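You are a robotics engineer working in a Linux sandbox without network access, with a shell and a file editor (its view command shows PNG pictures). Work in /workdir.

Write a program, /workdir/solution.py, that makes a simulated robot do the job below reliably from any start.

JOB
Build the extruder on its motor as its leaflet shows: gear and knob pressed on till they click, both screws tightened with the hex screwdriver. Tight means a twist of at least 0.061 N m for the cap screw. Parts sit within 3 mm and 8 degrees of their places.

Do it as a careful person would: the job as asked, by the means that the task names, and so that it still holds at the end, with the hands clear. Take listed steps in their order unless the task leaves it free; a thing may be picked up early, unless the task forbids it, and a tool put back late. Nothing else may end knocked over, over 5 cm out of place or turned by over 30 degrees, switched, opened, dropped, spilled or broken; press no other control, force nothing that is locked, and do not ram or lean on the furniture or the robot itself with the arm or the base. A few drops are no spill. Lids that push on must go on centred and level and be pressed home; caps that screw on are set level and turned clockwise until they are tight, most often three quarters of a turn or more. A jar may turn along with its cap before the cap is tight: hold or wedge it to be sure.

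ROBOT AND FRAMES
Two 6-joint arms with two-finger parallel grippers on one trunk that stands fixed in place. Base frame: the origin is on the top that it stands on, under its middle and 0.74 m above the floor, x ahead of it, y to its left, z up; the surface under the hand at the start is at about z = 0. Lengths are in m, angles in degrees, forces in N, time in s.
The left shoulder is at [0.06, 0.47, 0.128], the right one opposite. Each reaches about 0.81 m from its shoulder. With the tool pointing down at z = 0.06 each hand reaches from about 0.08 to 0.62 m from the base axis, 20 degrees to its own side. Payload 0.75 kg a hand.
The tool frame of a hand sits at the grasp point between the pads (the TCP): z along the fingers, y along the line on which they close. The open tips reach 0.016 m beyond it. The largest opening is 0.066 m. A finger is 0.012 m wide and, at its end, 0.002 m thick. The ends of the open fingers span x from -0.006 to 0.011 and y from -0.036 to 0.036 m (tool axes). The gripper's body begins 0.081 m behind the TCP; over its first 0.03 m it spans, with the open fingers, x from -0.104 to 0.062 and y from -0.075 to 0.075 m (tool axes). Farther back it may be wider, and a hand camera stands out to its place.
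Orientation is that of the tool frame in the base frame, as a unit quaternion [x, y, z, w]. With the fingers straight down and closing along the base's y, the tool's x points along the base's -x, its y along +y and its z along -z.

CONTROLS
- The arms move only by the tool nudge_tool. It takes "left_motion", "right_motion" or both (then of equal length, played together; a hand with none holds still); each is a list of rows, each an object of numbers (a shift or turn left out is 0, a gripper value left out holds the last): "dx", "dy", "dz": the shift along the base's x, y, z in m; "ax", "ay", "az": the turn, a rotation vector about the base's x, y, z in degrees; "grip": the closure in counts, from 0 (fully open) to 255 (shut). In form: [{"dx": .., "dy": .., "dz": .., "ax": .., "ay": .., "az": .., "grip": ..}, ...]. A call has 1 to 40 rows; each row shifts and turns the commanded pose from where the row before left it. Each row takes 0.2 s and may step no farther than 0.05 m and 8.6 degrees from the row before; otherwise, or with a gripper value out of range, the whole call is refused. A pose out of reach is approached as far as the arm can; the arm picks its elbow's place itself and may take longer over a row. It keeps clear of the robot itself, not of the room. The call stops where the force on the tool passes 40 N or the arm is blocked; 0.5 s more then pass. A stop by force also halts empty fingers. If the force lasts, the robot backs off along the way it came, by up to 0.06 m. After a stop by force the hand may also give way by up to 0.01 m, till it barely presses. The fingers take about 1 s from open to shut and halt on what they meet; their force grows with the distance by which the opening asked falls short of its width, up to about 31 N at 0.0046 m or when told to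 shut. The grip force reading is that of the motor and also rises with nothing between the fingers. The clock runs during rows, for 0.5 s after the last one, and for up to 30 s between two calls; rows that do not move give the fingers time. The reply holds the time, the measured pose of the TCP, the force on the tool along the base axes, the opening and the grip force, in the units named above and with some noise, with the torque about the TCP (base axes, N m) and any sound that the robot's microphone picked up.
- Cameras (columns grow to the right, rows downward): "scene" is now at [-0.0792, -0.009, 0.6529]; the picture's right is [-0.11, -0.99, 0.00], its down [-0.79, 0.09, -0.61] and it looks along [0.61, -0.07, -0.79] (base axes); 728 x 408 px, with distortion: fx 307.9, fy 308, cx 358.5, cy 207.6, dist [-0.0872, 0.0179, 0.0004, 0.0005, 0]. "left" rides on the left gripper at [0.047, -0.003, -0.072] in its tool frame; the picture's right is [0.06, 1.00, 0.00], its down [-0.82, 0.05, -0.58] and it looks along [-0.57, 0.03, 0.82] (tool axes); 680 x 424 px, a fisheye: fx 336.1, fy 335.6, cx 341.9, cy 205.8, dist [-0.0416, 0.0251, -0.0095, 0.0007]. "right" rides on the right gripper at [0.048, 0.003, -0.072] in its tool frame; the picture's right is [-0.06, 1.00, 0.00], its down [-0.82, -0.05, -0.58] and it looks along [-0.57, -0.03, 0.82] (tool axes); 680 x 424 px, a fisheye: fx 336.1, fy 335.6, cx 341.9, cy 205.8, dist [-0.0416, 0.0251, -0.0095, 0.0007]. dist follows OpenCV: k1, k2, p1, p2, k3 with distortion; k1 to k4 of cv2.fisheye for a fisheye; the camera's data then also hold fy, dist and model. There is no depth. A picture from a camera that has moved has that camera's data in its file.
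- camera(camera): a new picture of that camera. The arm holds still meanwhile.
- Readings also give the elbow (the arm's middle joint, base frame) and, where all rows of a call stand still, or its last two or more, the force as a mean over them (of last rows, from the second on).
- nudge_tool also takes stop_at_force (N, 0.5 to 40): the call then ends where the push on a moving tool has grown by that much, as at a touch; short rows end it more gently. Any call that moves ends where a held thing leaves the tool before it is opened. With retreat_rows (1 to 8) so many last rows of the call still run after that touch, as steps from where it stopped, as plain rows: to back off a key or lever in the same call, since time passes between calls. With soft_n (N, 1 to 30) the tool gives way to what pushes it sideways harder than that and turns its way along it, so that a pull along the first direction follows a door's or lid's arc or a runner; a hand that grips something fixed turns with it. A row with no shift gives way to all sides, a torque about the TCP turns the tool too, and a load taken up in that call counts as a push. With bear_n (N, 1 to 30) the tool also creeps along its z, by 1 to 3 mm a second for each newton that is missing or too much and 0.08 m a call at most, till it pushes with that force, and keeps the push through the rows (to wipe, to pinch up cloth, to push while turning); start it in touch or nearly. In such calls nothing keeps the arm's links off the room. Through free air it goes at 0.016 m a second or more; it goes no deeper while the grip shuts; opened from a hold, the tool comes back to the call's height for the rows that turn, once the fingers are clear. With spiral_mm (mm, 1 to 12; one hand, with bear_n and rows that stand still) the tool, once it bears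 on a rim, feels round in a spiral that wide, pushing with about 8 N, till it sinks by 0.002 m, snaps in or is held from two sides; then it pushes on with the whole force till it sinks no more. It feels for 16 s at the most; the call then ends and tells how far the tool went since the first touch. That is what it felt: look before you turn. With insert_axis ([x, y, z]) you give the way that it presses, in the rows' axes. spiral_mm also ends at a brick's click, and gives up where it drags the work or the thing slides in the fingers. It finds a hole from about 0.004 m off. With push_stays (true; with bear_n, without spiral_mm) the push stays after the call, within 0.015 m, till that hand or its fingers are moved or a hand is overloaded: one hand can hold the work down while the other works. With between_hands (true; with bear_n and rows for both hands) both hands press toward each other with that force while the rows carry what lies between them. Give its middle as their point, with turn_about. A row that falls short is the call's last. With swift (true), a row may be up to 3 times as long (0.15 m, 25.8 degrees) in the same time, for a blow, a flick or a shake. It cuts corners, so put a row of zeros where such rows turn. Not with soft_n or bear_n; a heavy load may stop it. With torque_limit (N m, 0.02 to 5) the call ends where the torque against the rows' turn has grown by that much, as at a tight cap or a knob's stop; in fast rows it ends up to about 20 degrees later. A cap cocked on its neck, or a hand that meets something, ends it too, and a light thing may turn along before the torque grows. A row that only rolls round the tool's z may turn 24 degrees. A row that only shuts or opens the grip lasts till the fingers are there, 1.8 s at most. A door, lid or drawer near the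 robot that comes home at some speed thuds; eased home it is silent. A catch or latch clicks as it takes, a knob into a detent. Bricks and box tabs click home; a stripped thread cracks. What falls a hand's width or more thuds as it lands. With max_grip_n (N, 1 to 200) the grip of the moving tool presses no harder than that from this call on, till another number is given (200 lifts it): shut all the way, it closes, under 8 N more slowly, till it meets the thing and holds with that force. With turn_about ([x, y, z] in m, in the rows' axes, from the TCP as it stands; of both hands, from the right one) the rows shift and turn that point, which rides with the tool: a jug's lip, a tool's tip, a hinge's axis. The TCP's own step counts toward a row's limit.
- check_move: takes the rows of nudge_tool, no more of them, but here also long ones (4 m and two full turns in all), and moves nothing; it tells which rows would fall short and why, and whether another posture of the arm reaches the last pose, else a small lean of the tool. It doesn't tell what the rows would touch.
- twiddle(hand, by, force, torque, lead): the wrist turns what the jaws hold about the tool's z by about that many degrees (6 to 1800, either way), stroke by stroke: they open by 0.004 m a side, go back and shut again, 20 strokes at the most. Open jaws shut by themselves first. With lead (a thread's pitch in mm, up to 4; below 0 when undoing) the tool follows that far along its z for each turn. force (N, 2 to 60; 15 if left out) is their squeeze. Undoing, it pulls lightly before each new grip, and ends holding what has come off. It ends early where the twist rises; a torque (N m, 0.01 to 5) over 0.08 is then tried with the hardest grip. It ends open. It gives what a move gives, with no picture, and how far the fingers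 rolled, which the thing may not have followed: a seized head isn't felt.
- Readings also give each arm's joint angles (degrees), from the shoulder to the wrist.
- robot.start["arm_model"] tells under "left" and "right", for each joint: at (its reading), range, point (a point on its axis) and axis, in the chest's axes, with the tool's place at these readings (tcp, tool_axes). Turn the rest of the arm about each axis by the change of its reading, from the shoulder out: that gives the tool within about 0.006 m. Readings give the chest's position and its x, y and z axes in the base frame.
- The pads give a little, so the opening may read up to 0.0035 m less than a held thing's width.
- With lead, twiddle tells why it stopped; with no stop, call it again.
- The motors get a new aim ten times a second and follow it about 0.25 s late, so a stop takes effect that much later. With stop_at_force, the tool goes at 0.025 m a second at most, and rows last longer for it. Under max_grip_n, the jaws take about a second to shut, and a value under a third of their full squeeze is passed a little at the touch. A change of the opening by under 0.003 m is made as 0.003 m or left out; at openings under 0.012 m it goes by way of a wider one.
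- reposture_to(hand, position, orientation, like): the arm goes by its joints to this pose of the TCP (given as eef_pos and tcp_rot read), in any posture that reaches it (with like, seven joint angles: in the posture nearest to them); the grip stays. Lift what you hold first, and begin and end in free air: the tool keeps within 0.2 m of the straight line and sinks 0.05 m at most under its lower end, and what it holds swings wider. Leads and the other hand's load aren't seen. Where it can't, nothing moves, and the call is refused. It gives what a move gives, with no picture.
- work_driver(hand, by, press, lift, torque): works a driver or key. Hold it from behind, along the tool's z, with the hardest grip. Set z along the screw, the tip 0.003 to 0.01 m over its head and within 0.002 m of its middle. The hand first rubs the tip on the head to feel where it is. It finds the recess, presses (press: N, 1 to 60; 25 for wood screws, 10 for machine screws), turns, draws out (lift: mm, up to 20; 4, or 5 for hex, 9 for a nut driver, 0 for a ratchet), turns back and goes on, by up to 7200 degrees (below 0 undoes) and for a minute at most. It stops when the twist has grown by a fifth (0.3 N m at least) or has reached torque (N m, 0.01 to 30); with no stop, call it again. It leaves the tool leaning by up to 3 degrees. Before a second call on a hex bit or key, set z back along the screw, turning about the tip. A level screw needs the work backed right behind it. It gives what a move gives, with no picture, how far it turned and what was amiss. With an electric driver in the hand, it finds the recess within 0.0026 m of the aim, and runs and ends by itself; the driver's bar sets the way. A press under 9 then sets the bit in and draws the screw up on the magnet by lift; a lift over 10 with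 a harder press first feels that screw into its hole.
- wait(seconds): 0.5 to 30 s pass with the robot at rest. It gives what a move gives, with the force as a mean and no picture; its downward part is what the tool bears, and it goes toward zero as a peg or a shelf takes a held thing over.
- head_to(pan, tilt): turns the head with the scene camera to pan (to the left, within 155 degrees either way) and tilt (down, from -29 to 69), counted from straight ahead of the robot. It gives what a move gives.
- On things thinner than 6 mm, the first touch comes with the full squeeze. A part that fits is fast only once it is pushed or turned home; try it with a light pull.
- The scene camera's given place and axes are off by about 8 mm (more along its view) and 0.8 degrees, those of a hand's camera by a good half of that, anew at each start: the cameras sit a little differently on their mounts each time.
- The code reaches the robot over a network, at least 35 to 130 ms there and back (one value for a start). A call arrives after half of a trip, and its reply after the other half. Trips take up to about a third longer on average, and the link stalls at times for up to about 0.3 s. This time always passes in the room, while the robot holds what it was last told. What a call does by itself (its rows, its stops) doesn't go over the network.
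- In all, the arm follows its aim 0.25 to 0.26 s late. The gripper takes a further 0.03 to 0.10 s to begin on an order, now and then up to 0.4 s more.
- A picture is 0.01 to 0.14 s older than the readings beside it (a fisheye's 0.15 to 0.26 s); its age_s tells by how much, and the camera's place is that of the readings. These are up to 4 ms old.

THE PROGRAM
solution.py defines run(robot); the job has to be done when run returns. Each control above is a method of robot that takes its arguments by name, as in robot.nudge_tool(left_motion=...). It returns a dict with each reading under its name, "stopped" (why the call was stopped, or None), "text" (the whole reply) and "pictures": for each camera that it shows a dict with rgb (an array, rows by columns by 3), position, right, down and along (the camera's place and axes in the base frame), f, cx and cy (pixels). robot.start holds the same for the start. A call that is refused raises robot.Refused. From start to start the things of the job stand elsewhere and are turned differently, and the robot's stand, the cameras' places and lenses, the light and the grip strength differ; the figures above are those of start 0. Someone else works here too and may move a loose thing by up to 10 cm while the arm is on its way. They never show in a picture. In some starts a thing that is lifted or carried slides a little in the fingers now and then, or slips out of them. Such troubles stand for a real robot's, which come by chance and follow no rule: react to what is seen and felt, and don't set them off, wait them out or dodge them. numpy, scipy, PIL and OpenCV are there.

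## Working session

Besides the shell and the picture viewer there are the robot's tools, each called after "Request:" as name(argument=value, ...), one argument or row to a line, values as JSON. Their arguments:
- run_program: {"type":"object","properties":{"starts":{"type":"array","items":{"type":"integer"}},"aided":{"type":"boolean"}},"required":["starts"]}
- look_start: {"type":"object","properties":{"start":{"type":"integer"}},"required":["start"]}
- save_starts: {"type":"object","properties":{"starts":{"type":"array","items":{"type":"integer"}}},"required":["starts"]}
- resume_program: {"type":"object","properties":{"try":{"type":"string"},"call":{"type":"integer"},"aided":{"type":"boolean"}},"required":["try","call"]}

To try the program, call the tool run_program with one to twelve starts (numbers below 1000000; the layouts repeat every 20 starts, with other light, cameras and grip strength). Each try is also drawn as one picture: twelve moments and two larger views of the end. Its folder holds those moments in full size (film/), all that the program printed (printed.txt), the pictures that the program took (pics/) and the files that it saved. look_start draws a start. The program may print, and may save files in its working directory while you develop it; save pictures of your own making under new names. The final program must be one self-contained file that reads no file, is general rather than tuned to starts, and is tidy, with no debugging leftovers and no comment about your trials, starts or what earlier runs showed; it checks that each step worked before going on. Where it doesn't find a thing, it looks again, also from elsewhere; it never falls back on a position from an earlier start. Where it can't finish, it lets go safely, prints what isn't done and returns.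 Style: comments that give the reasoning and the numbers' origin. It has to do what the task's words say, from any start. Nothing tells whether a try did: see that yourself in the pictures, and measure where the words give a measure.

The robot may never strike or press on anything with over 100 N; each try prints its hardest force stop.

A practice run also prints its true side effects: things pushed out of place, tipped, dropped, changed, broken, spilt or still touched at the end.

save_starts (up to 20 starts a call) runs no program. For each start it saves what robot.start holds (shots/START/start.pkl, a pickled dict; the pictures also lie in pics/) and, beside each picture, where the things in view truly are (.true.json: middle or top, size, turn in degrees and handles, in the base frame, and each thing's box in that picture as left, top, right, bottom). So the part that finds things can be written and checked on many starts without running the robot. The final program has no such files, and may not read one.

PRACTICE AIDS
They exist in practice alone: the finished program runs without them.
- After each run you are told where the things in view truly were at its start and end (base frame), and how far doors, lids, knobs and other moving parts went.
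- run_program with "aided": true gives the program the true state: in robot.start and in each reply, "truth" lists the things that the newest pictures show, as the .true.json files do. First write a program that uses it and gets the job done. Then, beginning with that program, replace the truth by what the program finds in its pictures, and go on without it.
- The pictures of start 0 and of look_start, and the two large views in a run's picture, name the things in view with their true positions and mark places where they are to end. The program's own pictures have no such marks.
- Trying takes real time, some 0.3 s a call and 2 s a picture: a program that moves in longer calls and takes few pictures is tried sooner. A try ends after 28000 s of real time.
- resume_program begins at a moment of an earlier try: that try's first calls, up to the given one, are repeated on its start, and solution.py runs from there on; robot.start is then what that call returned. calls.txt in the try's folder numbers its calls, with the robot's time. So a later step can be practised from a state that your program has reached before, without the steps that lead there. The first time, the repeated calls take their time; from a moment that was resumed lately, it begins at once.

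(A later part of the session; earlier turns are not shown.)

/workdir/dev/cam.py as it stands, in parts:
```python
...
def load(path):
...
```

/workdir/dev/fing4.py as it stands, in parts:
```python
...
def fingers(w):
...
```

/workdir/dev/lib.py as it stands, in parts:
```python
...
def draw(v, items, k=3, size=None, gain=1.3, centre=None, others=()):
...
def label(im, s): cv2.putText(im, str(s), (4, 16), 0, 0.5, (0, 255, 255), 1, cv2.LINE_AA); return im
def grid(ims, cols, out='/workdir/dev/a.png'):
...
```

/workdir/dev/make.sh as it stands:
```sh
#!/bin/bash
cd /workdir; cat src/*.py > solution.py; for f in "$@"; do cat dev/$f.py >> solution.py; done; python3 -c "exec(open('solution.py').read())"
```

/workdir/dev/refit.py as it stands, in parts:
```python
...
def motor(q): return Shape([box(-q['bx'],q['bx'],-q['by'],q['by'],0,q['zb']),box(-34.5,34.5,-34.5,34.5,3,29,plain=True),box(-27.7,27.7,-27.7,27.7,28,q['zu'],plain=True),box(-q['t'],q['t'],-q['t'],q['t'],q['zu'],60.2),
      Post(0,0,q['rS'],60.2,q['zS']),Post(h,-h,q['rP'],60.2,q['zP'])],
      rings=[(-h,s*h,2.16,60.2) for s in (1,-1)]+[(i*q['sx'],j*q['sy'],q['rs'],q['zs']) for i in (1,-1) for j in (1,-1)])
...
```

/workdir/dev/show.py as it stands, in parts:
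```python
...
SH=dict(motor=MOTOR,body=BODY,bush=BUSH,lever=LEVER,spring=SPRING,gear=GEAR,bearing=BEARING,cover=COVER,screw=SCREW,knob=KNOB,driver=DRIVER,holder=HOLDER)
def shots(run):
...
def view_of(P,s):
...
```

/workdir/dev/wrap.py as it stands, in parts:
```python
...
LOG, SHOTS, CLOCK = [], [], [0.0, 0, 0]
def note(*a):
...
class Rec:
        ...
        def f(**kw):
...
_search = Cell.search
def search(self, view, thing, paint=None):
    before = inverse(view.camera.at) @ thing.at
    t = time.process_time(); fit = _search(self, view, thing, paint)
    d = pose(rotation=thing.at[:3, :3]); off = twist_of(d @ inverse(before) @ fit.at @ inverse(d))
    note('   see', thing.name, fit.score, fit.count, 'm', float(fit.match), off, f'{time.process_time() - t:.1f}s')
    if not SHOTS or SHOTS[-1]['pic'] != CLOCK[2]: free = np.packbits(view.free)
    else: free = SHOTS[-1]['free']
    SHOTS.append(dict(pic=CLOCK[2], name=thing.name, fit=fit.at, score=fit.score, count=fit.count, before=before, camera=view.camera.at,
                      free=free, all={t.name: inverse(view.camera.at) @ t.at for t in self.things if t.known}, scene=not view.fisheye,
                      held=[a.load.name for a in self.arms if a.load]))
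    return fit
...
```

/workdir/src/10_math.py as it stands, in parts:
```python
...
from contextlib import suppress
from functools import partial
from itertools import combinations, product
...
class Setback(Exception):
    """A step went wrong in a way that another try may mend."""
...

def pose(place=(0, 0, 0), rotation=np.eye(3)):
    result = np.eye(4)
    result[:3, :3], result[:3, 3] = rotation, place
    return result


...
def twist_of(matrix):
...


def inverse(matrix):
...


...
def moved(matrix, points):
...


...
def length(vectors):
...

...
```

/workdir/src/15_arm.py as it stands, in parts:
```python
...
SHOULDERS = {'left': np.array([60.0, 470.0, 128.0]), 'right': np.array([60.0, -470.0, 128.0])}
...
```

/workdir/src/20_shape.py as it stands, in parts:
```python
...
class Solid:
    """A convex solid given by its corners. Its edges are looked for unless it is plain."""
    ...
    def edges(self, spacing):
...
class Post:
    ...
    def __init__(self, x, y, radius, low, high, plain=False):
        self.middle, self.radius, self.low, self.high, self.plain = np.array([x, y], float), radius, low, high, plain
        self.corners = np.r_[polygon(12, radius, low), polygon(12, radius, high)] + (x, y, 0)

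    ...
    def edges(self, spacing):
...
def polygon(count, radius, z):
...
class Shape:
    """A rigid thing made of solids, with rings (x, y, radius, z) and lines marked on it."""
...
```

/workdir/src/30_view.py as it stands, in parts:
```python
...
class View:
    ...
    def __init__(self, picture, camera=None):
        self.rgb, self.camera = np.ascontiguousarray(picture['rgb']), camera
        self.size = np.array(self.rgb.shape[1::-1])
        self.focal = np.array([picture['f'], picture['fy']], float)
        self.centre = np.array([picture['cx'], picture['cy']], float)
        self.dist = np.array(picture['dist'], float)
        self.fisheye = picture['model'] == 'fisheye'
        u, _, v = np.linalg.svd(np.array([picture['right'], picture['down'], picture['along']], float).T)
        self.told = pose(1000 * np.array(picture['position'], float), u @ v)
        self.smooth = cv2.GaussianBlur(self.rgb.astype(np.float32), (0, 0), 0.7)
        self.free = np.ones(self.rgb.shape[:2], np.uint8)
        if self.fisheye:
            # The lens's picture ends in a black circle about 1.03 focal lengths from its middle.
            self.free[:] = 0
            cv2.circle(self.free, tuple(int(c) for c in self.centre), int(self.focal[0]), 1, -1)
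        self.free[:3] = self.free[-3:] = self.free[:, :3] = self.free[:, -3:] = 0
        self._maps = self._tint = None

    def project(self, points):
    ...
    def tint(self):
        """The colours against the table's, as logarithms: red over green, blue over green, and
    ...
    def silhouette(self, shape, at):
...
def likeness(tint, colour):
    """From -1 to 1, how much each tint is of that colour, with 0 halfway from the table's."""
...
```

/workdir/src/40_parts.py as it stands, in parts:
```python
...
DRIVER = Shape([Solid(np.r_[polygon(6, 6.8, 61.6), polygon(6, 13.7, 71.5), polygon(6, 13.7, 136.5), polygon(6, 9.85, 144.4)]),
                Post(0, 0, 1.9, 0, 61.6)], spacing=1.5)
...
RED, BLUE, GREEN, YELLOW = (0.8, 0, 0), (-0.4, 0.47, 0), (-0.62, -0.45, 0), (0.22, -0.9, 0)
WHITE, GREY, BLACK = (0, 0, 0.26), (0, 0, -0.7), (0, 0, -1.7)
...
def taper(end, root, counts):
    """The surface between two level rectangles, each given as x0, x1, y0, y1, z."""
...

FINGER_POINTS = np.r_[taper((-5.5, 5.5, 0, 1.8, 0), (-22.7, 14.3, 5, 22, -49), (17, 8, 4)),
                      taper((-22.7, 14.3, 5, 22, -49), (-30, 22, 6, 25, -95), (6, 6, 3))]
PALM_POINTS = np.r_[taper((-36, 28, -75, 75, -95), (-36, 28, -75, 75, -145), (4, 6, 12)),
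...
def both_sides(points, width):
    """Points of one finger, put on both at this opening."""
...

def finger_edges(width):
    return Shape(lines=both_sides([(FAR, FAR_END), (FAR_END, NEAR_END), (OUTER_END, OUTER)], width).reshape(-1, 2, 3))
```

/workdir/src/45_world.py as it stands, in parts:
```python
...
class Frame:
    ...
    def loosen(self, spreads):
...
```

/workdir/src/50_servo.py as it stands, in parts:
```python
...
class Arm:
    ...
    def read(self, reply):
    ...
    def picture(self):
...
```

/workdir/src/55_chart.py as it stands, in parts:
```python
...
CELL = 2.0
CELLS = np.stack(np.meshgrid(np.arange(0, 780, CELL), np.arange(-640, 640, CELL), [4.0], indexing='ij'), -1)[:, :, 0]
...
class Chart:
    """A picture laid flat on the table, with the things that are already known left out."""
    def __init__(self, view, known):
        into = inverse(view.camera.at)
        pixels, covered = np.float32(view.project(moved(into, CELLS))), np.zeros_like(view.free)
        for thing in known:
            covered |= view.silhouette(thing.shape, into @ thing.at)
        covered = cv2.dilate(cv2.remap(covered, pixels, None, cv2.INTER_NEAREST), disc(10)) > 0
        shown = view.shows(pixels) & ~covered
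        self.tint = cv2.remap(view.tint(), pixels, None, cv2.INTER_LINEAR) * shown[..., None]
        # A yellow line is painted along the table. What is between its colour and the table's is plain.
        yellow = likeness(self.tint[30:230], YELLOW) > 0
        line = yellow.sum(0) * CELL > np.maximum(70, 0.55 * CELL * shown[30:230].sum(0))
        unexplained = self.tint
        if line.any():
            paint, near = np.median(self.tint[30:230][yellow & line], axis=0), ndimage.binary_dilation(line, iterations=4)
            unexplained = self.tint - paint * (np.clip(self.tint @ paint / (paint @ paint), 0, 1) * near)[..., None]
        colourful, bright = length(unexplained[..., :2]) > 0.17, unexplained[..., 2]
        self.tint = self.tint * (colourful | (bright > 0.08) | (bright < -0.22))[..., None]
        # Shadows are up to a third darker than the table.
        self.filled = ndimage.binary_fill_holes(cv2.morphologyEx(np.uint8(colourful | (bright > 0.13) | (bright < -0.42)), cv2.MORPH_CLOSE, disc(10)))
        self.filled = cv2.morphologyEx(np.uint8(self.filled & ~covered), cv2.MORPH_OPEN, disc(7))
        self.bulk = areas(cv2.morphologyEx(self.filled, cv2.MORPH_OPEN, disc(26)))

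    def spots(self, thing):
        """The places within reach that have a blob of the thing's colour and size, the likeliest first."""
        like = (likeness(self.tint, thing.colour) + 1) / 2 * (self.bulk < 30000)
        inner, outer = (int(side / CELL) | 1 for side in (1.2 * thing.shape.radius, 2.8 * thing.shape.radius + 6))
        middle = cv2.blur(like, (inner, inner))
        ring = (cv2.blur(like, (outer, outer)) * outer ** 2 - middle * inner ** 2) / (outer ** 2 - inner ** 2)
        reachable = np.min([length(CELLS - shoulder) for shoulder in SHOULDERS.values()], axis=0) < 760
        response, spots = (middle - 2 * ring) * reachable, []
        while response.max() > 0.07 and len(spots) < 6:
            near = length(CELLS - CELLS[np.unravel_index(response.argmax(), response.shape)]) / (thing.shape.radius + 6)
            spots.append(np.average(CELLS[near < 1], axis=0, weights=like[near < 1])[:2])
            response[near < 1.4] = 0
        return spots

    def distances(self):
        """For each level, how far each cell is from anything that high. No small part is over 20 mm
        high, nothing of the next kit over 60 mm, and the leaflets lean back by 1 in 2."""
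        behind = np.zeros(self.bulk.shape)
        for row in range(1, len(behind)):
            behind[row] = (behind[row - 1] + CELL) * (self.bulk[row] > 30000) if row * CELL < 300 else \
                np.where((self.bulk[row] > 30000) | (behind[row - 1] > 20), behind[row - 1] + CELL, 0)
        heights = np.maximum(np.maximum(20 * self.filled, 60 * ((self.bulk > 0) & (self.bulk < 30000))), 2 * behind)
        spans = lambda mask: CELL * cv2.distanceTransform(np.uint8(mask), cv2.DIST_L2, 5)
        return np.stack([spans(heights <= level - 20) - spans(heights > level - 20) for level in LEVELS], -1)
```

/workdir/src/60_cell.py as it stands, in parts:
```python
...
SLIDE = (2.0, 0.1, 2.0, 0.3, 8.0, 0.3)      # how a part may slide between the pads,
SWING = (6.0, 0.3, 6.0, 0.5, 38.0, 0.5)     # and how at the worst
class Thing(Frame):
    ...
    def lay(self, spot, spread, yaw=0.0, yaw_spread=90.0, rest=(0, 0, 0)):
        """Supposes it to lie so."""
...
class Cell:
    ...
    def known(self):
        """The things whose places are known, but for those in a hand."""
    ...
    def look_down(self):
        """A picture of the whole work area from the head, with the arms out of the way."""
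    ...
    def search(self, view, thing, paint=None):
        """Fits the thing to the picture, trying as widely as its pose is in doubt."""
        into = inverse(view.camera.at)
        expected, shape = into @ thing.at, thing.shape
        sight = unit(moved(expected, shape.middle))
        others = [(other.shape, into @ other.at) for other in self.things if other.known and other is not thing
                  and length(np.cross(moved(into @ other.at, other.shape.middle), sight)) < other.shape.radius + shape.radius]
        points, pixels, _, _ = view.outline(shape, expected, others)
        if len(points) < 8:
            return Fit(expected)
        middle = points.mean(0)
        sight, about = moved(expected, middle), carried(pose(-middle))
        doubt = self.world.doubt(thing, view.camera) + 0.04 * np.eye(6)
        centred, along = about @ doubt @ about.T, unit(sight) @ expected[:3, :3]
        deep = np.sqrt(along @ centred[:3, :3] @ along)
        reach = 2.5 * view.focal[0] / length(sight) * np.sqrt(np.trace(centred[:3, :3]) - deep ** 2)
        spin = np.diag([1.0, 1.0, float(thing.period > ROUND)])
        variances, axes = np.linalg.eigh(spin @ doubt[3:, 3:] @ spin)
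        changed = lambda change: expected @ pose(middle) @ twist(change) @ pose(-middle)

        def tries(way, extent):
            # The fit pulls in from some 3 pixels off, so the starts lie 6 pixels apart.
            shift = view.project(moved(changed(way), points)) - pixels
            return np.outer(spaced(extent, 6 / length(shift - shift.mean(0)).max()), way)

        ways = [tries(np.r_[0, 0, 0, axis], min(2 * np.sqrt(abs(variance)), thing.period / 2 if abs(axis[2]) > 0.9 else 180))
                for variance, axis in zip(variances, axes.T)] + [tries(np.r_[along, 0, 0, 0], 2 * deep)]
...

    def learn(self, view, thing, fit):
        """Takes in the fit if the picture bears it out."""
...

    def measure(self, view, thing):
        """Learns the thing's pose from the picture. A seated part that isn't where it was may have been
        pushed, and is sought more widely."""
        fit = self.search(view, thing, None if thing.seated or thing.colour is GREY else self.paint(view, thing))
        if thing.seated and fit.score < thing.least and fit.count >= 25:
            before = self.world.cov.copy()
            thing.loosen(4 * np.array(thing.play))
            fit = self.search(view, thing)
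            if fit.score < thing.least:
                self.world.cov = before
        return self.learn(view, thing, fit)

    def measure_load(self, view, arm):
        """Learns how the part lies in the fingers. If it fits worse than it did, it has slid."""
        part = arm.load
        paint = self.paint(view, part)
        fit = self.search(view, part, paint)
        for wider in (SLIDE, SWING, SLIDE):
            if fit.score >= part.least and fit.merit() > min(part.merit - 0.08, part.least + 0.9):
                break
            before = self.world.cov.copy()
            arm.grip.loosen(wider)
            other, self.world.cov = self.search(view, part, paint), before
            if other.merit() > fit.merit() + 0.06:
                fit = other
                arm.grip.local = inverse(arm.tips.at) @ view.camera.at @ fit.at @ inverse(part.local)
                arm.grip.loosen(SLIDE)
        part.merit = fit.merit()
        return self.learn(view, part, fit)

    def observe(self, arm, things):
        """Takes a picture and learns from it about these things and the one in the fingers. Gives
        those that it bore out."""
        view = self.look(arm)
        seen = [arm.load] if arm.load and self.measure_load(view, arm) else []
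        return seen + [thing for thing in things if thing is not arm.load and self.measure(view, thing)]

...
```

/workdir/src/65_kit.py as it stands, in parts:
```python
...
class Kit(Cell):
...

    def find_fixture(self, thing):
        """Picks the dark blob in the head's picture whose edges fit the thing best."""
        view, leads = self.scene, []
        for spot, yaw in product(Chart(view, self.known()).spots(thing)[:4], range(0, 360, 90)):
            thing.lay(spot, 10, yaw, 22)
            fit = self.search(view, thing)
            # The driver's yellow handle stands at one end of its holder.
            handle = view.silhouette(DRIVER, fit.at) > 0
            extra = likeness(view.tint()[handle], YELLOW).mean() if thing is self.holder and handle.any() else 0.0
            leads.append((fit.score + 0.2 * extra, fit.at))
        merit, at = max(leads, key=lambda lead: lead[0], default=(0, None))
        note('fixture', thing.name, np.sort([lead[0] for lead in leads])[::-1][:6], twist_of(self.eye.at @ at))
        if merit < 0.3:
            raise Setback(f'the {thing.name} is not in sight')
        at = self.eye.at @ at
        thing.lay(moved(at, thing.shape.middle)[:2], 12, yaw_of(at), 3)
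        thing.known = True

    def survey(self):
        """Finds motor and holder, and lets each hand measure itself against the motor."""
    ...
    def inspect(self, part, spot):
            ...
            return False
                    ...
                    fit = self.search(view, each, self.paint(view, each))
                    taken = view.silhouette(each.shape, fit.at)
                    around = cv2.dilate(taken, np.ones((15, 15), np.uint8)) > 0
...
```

View /workdir/dev/a.png

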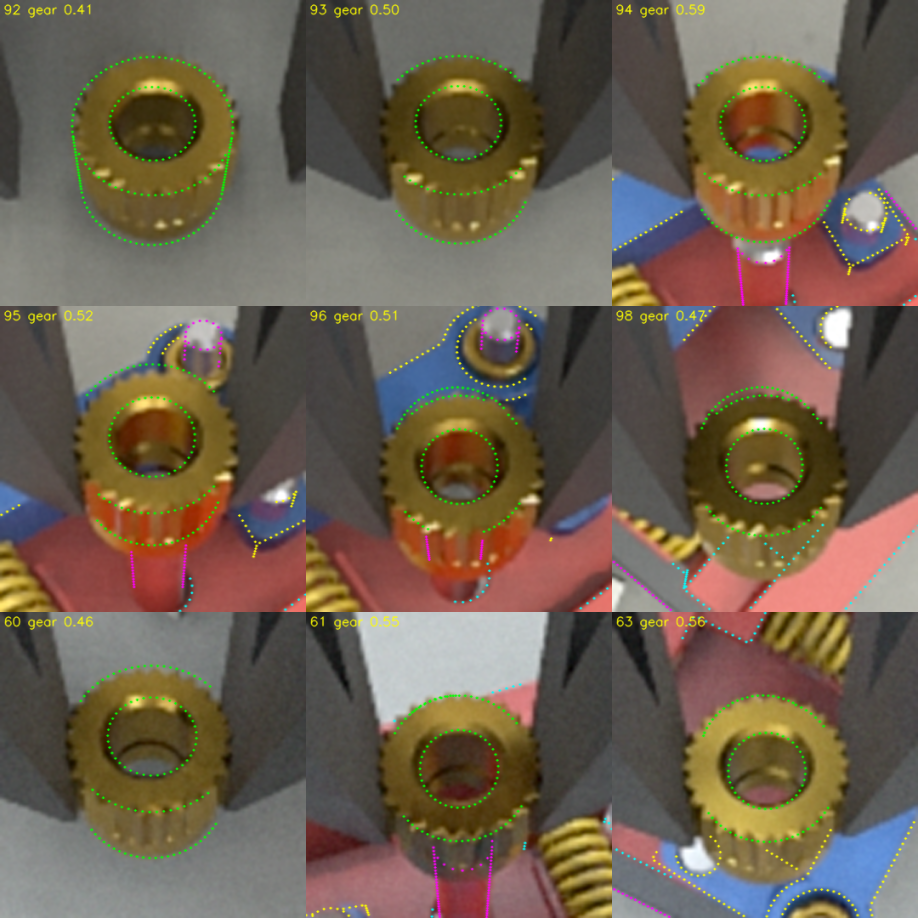

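```bash
cd /workdir/dev; cat > t4.py <<'E'
from show import *
P,S=shots(sys.argv[1]); ims=[]
for a in sys.argv[2:]:
    n,name=a.split(':'); ss=[s for s in S if s['pic']==int(n) and s['name']==name]; s=ss[0]
    v=view_of(P,s)
    class C: at=s['camera']
    v.camera=C
    c=v.project(moved(s['fit'],SH[name].middle))
    im=label(draw(v,[(SH[name],s['fit'])],k=3,size=70,centre=c),f"{a} {s['score']:.2f}")
    like=likeness(v.tint(),dict(bearing=GREY).get(name,YELLOW)); v.rgb=np.uint8(127+127*like)[...,None].repeat(3,2)
    ims.append(np.vstack([im,draw(v,[],k=3,size=70,centre=c,gain=1)]))
grid(ims,6)
E
python3 t4.py 018_start6 22:gear 23:bush 44:spring 45:spring 46:spring 47:spring 49:spring 50:spring 52:spring 71:bearing 73:bearing 74:bearing; for r in 0 3 5; do grep -h 'lead' ../runs/018_start$r/log.txt | sed -E 's/^\[[ 0-9]+ t[0-9]+ (p[0-9]+)\] +lead/\1/; s/\(0, 0, 0\)//' | tr '\n' ';' | cut -c1-1500; echo; done
```

```text
p11 body  0.75 0.95;p17 body  0.67 0.96;p18 body  0.67 0.97;p27 bush  0.40 0.53;p27 spring  0.37 0.48;p27 gear  0.63 0.75;p27 bush (0, 90, 0) 0.48 0.60;p27 gear (0, 90, 0) 0.36 0.75;p28 bush  0.48 0.50;p28 spring  0.49 0.88;p28 gear  0.35 0.52;p29 bush  0.73 0.64;p29 spring  0.28 0.34;p29 gear  0.26 0.32;p29 bush (0, 90, 0) 0.36 0.49;p29 gear (0, 90, 0) 0.33 0.37;p38 lever  0.65 0.87;p47 spring  0.54 0.86;p47 gear  0.34 0.52;p56 gear  0.63 0.76;p56 gear (0, 90, 0) 0.39 0.75;

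p11 body  0.70 0.96;p20 bush  0.64 0.82;p20 spring  0.28 0.53;p20 gear  0.23 0.43;p23 bush  0.70 0.75;p23 spring  0.44 0.69;p23 gear  0.32 0.61;p40 lever  0.63 0.91;p50 spring  0.33 0.50;p50 gear  0.64 0.79;p51 spring  0.59 0.88;p51 gear  0.28 0.62;p148 spring  0.58 0.90;p148 gear  0.30 0.59;

p11 body  0.79 0.96;p21 bush  0.38 0.48;p21 spring  0.40 0.46;p21 gear  0.60 0.73;p21 bush (0, 90, 0) 0.47 0.59;p21 gear (0, 90, 0) 0.35 0.75;p22 bush  0.47 0.55;p22 spring  0.46 0.84;p22 gear  0.37 0.50;p23 bush  0.61 0.59;p23 spring  0.26 0.33;p23 gear  0.24 0.29;p23 bush (0, 90, 0) 0.36 0.44;p23 gear (0, 90, 0) 0.30 0.33;p24 bush  0.05 0.43;p24 spring  0.21 0.49;p24 gear  0.10 0.57;p24 bush (0, 90, 0) 0.18 0.52;p24 gear (0, 90, 0) 0.21 0.61;p26 bush  0.13 0.43;p26 spring  0.21 0.50;p26 gear  0.11 0.60;p26 bush (0, 90, 0) 0.19 0.46;p26 gear (0, 90, 0) 0.28 0.62;p27 bush  0.04 0.45;p27 spring  0.22 0.51;p27 gear  0.08 0.58;p27 bush (0, 90, 0) 0.20 0.53;p27 gear (0, 90, 0) 0.19 0.63;p29 bush  0.09 0.54;p29 spring  0.20 0.50;p29 gear  0.10 0.65;p29 bush (0, 90, 0) 0.20 0.52;p29 gear (0, 90, 0) 0.29 0.63;p30 bush  0.13 0.43;p30 spring  0.21 0.49;p30 gear  0.11 0.61;p30 bush (0, 90, 0) 0.18 0.50;p30 gear (0, 90, 0) 0.25 0.61;p39 bush  0.16 0.43;p39 spring  0.22 0.50;p39 gear  0.13 0.60;p39 bush (0, 90, 0) 0.18 0.46;p39 gear (0, 90, 0) 0.28 0.62;p40 bush  0.04 0.43;p40 spring  0.21 0.49;p40 gear  0.09 0.59;p40 bush (0, 90, 0) 0.16 0.52;p40 gear (0, 90, 0) 0.18 0.62;p41 bush  0.04 0.46;p41 spring  0.18 0.51;p41 gear  0.08 0.57;p41 bush (0, 90, 0) 0.16 0.46;p41 gear (0, 90, 0) 0.22 0.62;p42 bush  0.17 0.00;p42 spring  0.05 0.21;p42 gear  0.25 0.00;p42 bush (0, 90, 0) 0.35 0.00;p42 gear (0, 90, 0) 0.57 0.00;p44 bush  0.46 0.48;p44 spring  0.54 0.85;p44 gear  0.36 0.51;p46 bush  0.43
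```

View /workdir/dev/a.png

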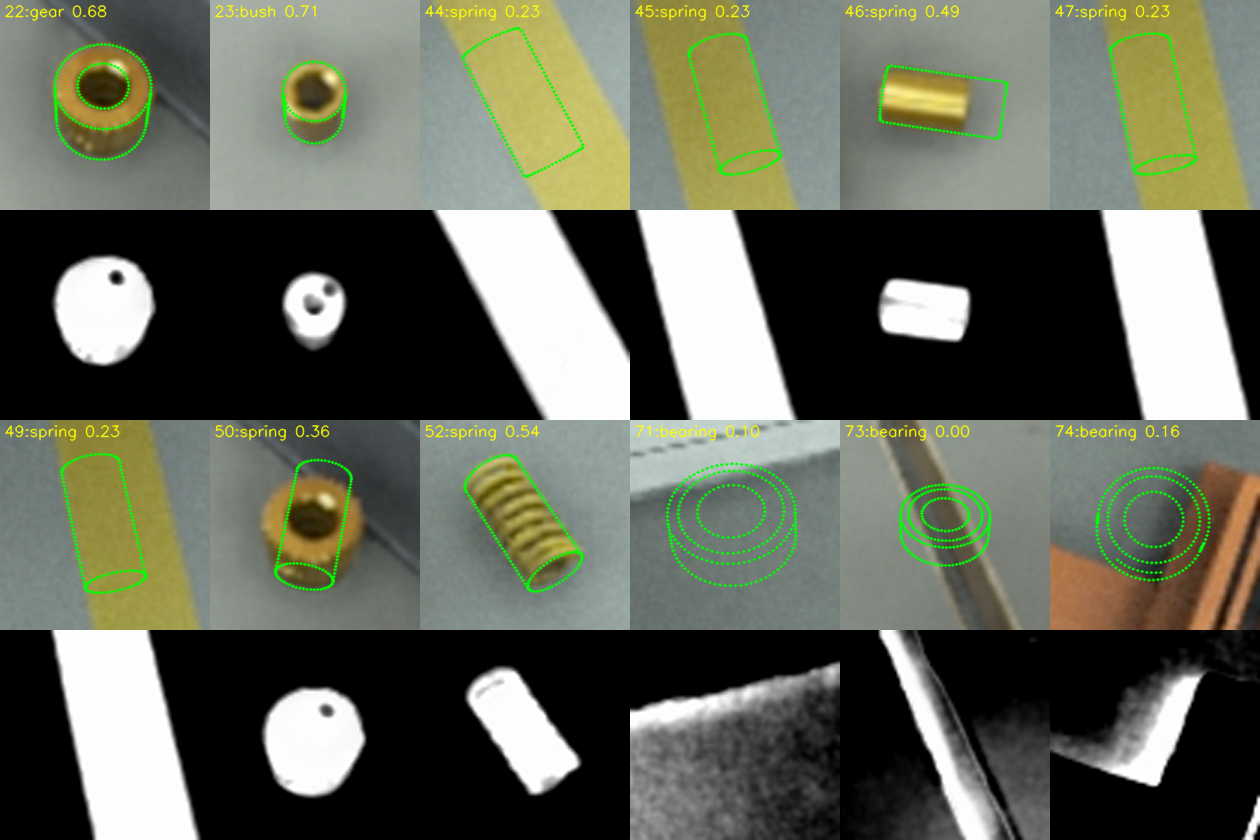

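```bash
cd /workdir/dev; cat > t5.py <<'E'
from show import *
ims=[]
for a in sys.argv[1:]:
    r,n,name=a.split(':'); P,S=shots(r); ss=[s for s in S if s['pic']==int(n) and s['name']==name]; s=ss[0]
    v=view_of(P,s); v.free[:]=1
    c=v.project(moved(s['fit'],SH[name].middle))
    ims.append(label(draw(v,[(SH[name],s['fit'])],k=4,size=100,centre=c,gain=1.6),f"{a[4:]} {s['score']:.2f}"))
grid(ims,3)
E
grep -h 'took spring\|placed spring' ../runs/018*/log.txt | cut -c1-40; python3 t5.py 018_start3:53:spring 018_start3:54:spring 018_start3:55:spring 018_start0:49:spring 018_start0:50:spring 018_start0:51:spring
```

```text
[249 t378 p50] took spring [-0.34  1.23 
[271 t409 p54] placed spring [-0.07  0.8
[331 t517 p54] took spring [ 0.17 -0.06 
[354 t570 p72] took spring [-0.33 -0.66 
[385 t619 p76] placed spring [-0.26 -0.2
[270 t425 p55] took spring [ 0.35 -0.9  
[293 t457 p59] placed spring [ 0.32 -0.0
```

View /workdir/dev/a.png

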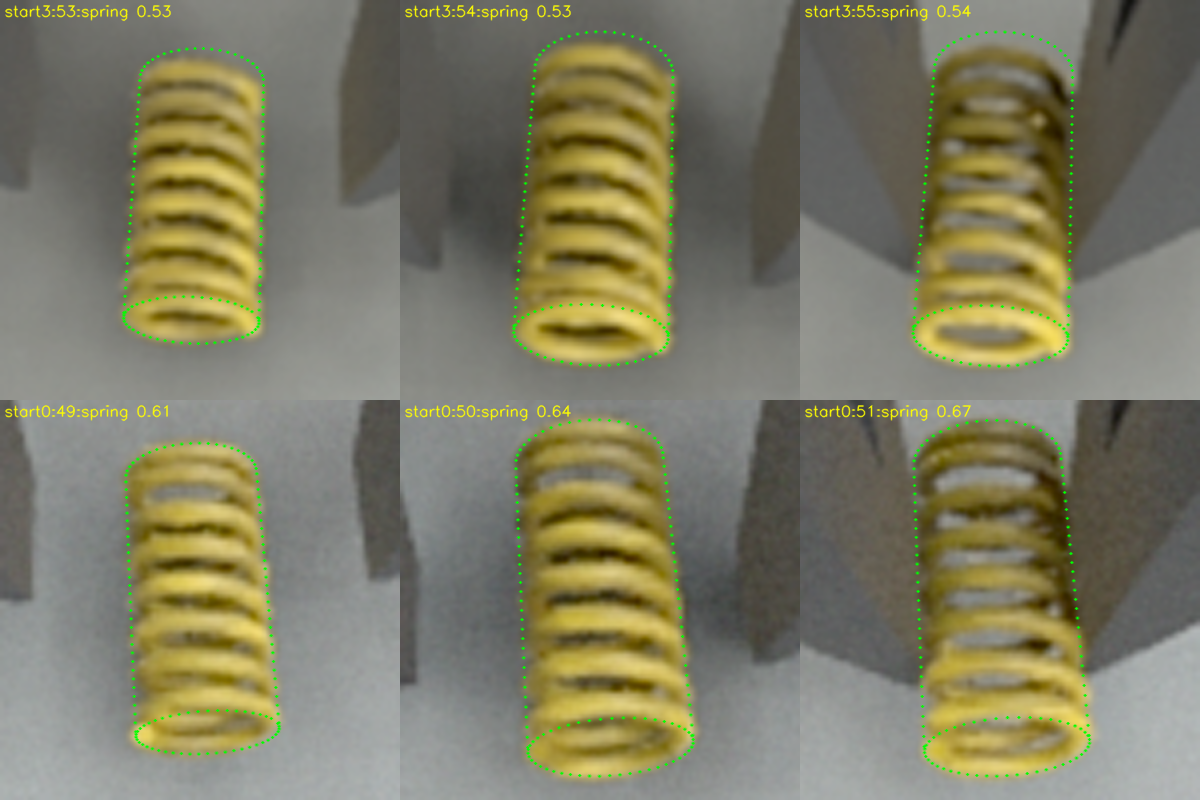

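```bash
cd /workdir; cat > dev/ed.py <<'E'
def sub(p,a,b):
    p='/workdir/src/'+[f for f in __import__('os').listdir('/workdir/src') if f.startswith(p)][0]
    s=open(p).read(); assert s.count(a)==1,(p,s.count(a),a); open(p,'w').write(s.replace(a,b))
def cut(p,a,z,b):
    """replace from a up to (not including) z"""
    p='/workdir/src/'+[f for f in __import__('os').listdir('/workdir/src') if f.startswith(p)][0]
    s=open(p).read(); assert s.count(a)==1,(p,s.count(a),a); i=s.index(a); j=s.index(z,i+1) if z else len(s); open(p,'w').write(s[:i]+b+s[j:])
E
cd dev; python3 - <<'E'
from ed import *
sub('10','from functools','from copy import copy\nfrom functools')
sub('30','''        self._maps = self._tint = None
''','''        self.lens, self._maps, self._tint = self.free.copy(), None, None

    def unmasked(self):
        """The same picture without the fingers' mask, for what lies between them."""
        view = copy(self)
        view.free, view._maps = self.lens, None
        return view
''')
sub('20',"np.r_[polygon(12, radius, low), polygon(12, radius, high)]","np.r_[polygon(16, radius, low), polygon(16, radius, high)]")
sub('40','''FINGER_POINTS = np.r_[taper((-5.5, 5.5, 0, 1.8, 0), (-22.7, 14.3, 5, 22, -49), (17, 8, 4)),
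                      taper((-22.7, 14.3, 5, 22, -49), (-30, 22, 6, 25, -95), (6, 6, 3))]''',
'''FINGER = (-5.5, 5.5, 0, 1.8, 0), (-22.7, 14.3, 5, 22, -49), (-30, 22, 6, 25, -95)      # its section at three heights
FINGER_POINTS = np.r_[taper(*FINGER[:2], (17, 8, 4)), taper(*FINGER[1:], (6, 6, 3))]''')
sub('40','''def finger_edges(width):''','''def finger_solids(width):
    return Shape([Solid(corners, plain=True) for corners in both_sides(taper(*FINGER[:2], (2, 2, 2)), width)])


def finger_edges(width):''')
sub('60','''    def search(self, view, thing, paint=None):''','''    def search(self, view, thing, paint=None, screens=()):''')
sub('60','''< other.shape.radius + shape.radius]
''','''< other.shape.radius + shape.radius]
        others += [(screen, into @ at) for screen, at in screens]
''')
cut('60','    def measure(self','    def observe','''    def measure(self, view, thing):
        """Learns the thing's pose from the picture. A seated part that isn't where it was may have been
        turned on its pin, and is sought more widely."""
        fit = self.search(view, thing, None if thing.seated or thing.colour is GREY else self.paint(view, thing))
        if thing.seated and fit.score < thing.least and fit.count >= 25:
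            before = self.world.cov.copy()
            thing.loosen(np.multiply(thing.play, (1.5, 1.5, 1, 1, 1, 5)))
            fit = self.search(view, thing)
            if fit.score < thing.least + 0.1:
                self.world.cov = before
                return False
        return self.learn(view, thing, fit)

    def measure_load(self, view, arm):
        """Learns how the part lies in the fingers. If it fits worse than it did, and much better in
        another pose, it has slid. Bare metal mirrors what is round it, so its colour doesn't count."""
        part, screens = arm.load, [(finger_solids(arm.held + 2.5), arm.tips.at)]
        paint = None if part.colour in (YELLOW, GREY) else 0.4 * self.paint(view, part)
        view = view.unmasked()
        fit = self.search(view, part, paint, screens)
        for wider in (SLIDE, SWING, SLIDE):
            if fit.score >= part.least and fit.merit() > part.merit - 0.1:
                break
            before = self.world.cov.copy()
            arm.grip.loosen(wider)
            other, self.world.cov = self.search(view, part, paint, screens), before
            if other.merit() > fit.merit() + (0.2 if wider is SWING else 0.1):
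                fit, was = other, arm.grip.local
                arm.grip.local = inverse(arm.tips.at) @ view.camera.at @ fit.at @ inverse(part.local)
                note('SLID', part.name, twist_of(inverse(was) @ arm.grip.local), fit.score)
                arm.grip.loosen(SLIDE)
        part.merit = fit.merit()
        return self.learn(view, part, fit)

''')
cut('55','        # A yellow line is painted','        colourful, bright','''        # Yellow tape runs along the table. What is between its colour and the table's is plain.
        tape = cv2.morphologyEx(np.uint8(likeness(self.tint, YELLOW) > -0.5), cv2.MORPH_OPEN, np.ones((int(50 / CELL), 1), np.uint8))
        unexplained = self.tint
        if tape.any():
            paint, near = np.median(self.tint[tape > 0], axis=0), cv2.dilate(tape, np.ones((41, 7), np.uint8))
            unexplained = self.tint - paint * (np.clip(self.tint @ paint / (paint @ paint), 0, 1.5) * near)[..., None]
''')
cut('55','    def spots','    def distances','''    def spots(self, thing):
        """The places within reach that have a blob of the thing's colour and size, the likeliest first.
        A loose part lies by itself, and not on anything as big as a leaflet."""
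        like = (likeness(self.tint, thing.colour) + 1) / 2
        around = like
        if thing.shape.radius < 60:
            like = like * (self.bulk < 30000)
            around = np.maximum(like, 0.5 * np.float32(self.filled))
        inner, outer = (int(side / CELL) | 1 for side in (1.2 * thing.shape.radius, 2.8 * thing.shape.radius + 6))
        ring = (cv2.blur(around, (outer, outer)) * outer ** 2 - cv2.blur(around, (inner, inner)) * inner ** 2) / (outer ** 2 - inner ** 2)
        reachable = np.min([length(CELLS - shoulder) for shoulder in SHOULDERS.values()], axis=0) < 760
        response, spots = (cv2.blur(like, (inner, inner)) - 2 * ring) * reachable, []
        while response.max() > 0.07 and len(spots) < 10:
            near = length(CELLS - CELLS[np.unravel_index(response.argmax(), response.shape)]) / (thing.shape.radius + 6)
            spots.append(np.average(CELLS[near < 1], axis=0, weights=like[near < 1])[:2])
            response[near < 1.4] = 0
        return spots

''')
cut('65','    def find_fixture','        at = self.eye.at @ at','''    def find_fixture(self, thing):
        """Tries the dark blobs in the head's picture till one has the thing's edges. The right one
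        scores about 0.8, the others and the wrong way round under 0.6."""
        view, leads = self.scene, []
        for spot in Chart(view, self.known()).spots(thing):
            for yaw in range(0, 360, 90):
                thing.lay(spot, 10, yaw, 22)
                fit = self.search(view, thing)
                # The driver's yellow handle stands at one end of its holder.
                handle = view.silhouette(DRIVER, fit.at) > 0
                extra = likeness(view.tint()[handle], YELLOW).mean() if thing is self.holder and handle.any() else 0.0
                leads.append((fit.score + 0.2 * extra, fit.at))
            if max(lead[0] for lead in leads) > 0.7:
                break
        merit, at = max(leads, key=lambda lead: lead[0], default=(0, None))
        note('fixture', thing.name, np.sort([lead[0] for lead in leads])[::-1][:6], len(leads))
        if merit < 0.58:
            raise Setback(f'the {thing.name} is not in sight')
''')
cut('65','                    taken = view.silhouette','                    note(','''                    # Blur spreads a colour by up to two pixels either way.
                    taken, blob = view.silhouette(each.shape, fit.at), like > 0
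                    core, rim, around = (grow(taken, np.ones((size, size), np.uint8)) > 0 for grow, size in ((cv2.erode, 3), (cv2.dilate, 5), (cv2.dilate, 17)))
                    filled = np.sum(blob & core) / max(1, np.sum(core & (view.free > 0) | blob & around & ~rim))
''')
E
python3 - <<'E'
import re
p='/workdir/dev/wrap.py'; s=open(p).read()
s=s.replace("def search(self, view, thing, paint=None):","def search(self, view, thing, paint=None, screens=()):").replace("_search(self, view, thing, paint)","_search(self, view, thing, paint, screens)")
s=s.replace("    if not SHOTS or SHOTS[-1]['pic'] != CLOCK[2]: free = np.packbits(view.free)\n    else: free = SHOTS[-1]['free']\n","    free = np.packbits(view.free)\n    if SHOTS and np.array_equal(SHOTS[-1]['free'], free): free = SHOTS[-1]['free']\n")
s=s.replace("held=[a.load.name","tips=[inverse(view.camera.at) @ at for _, at in screens], held=[a.load.name")
open(p,'w').write(s)
E
cat > exp7.py <<'E'
def HOOK(b):
    b.survey(); b.look_down()
    pickle.dump(dict(eye=b.eye.at, motor=b.motor.at, holder=b.holder.at), open('poses.pkl', 'wb'))
E
./make.sh wrap exp7
```

```text
(no output)
```

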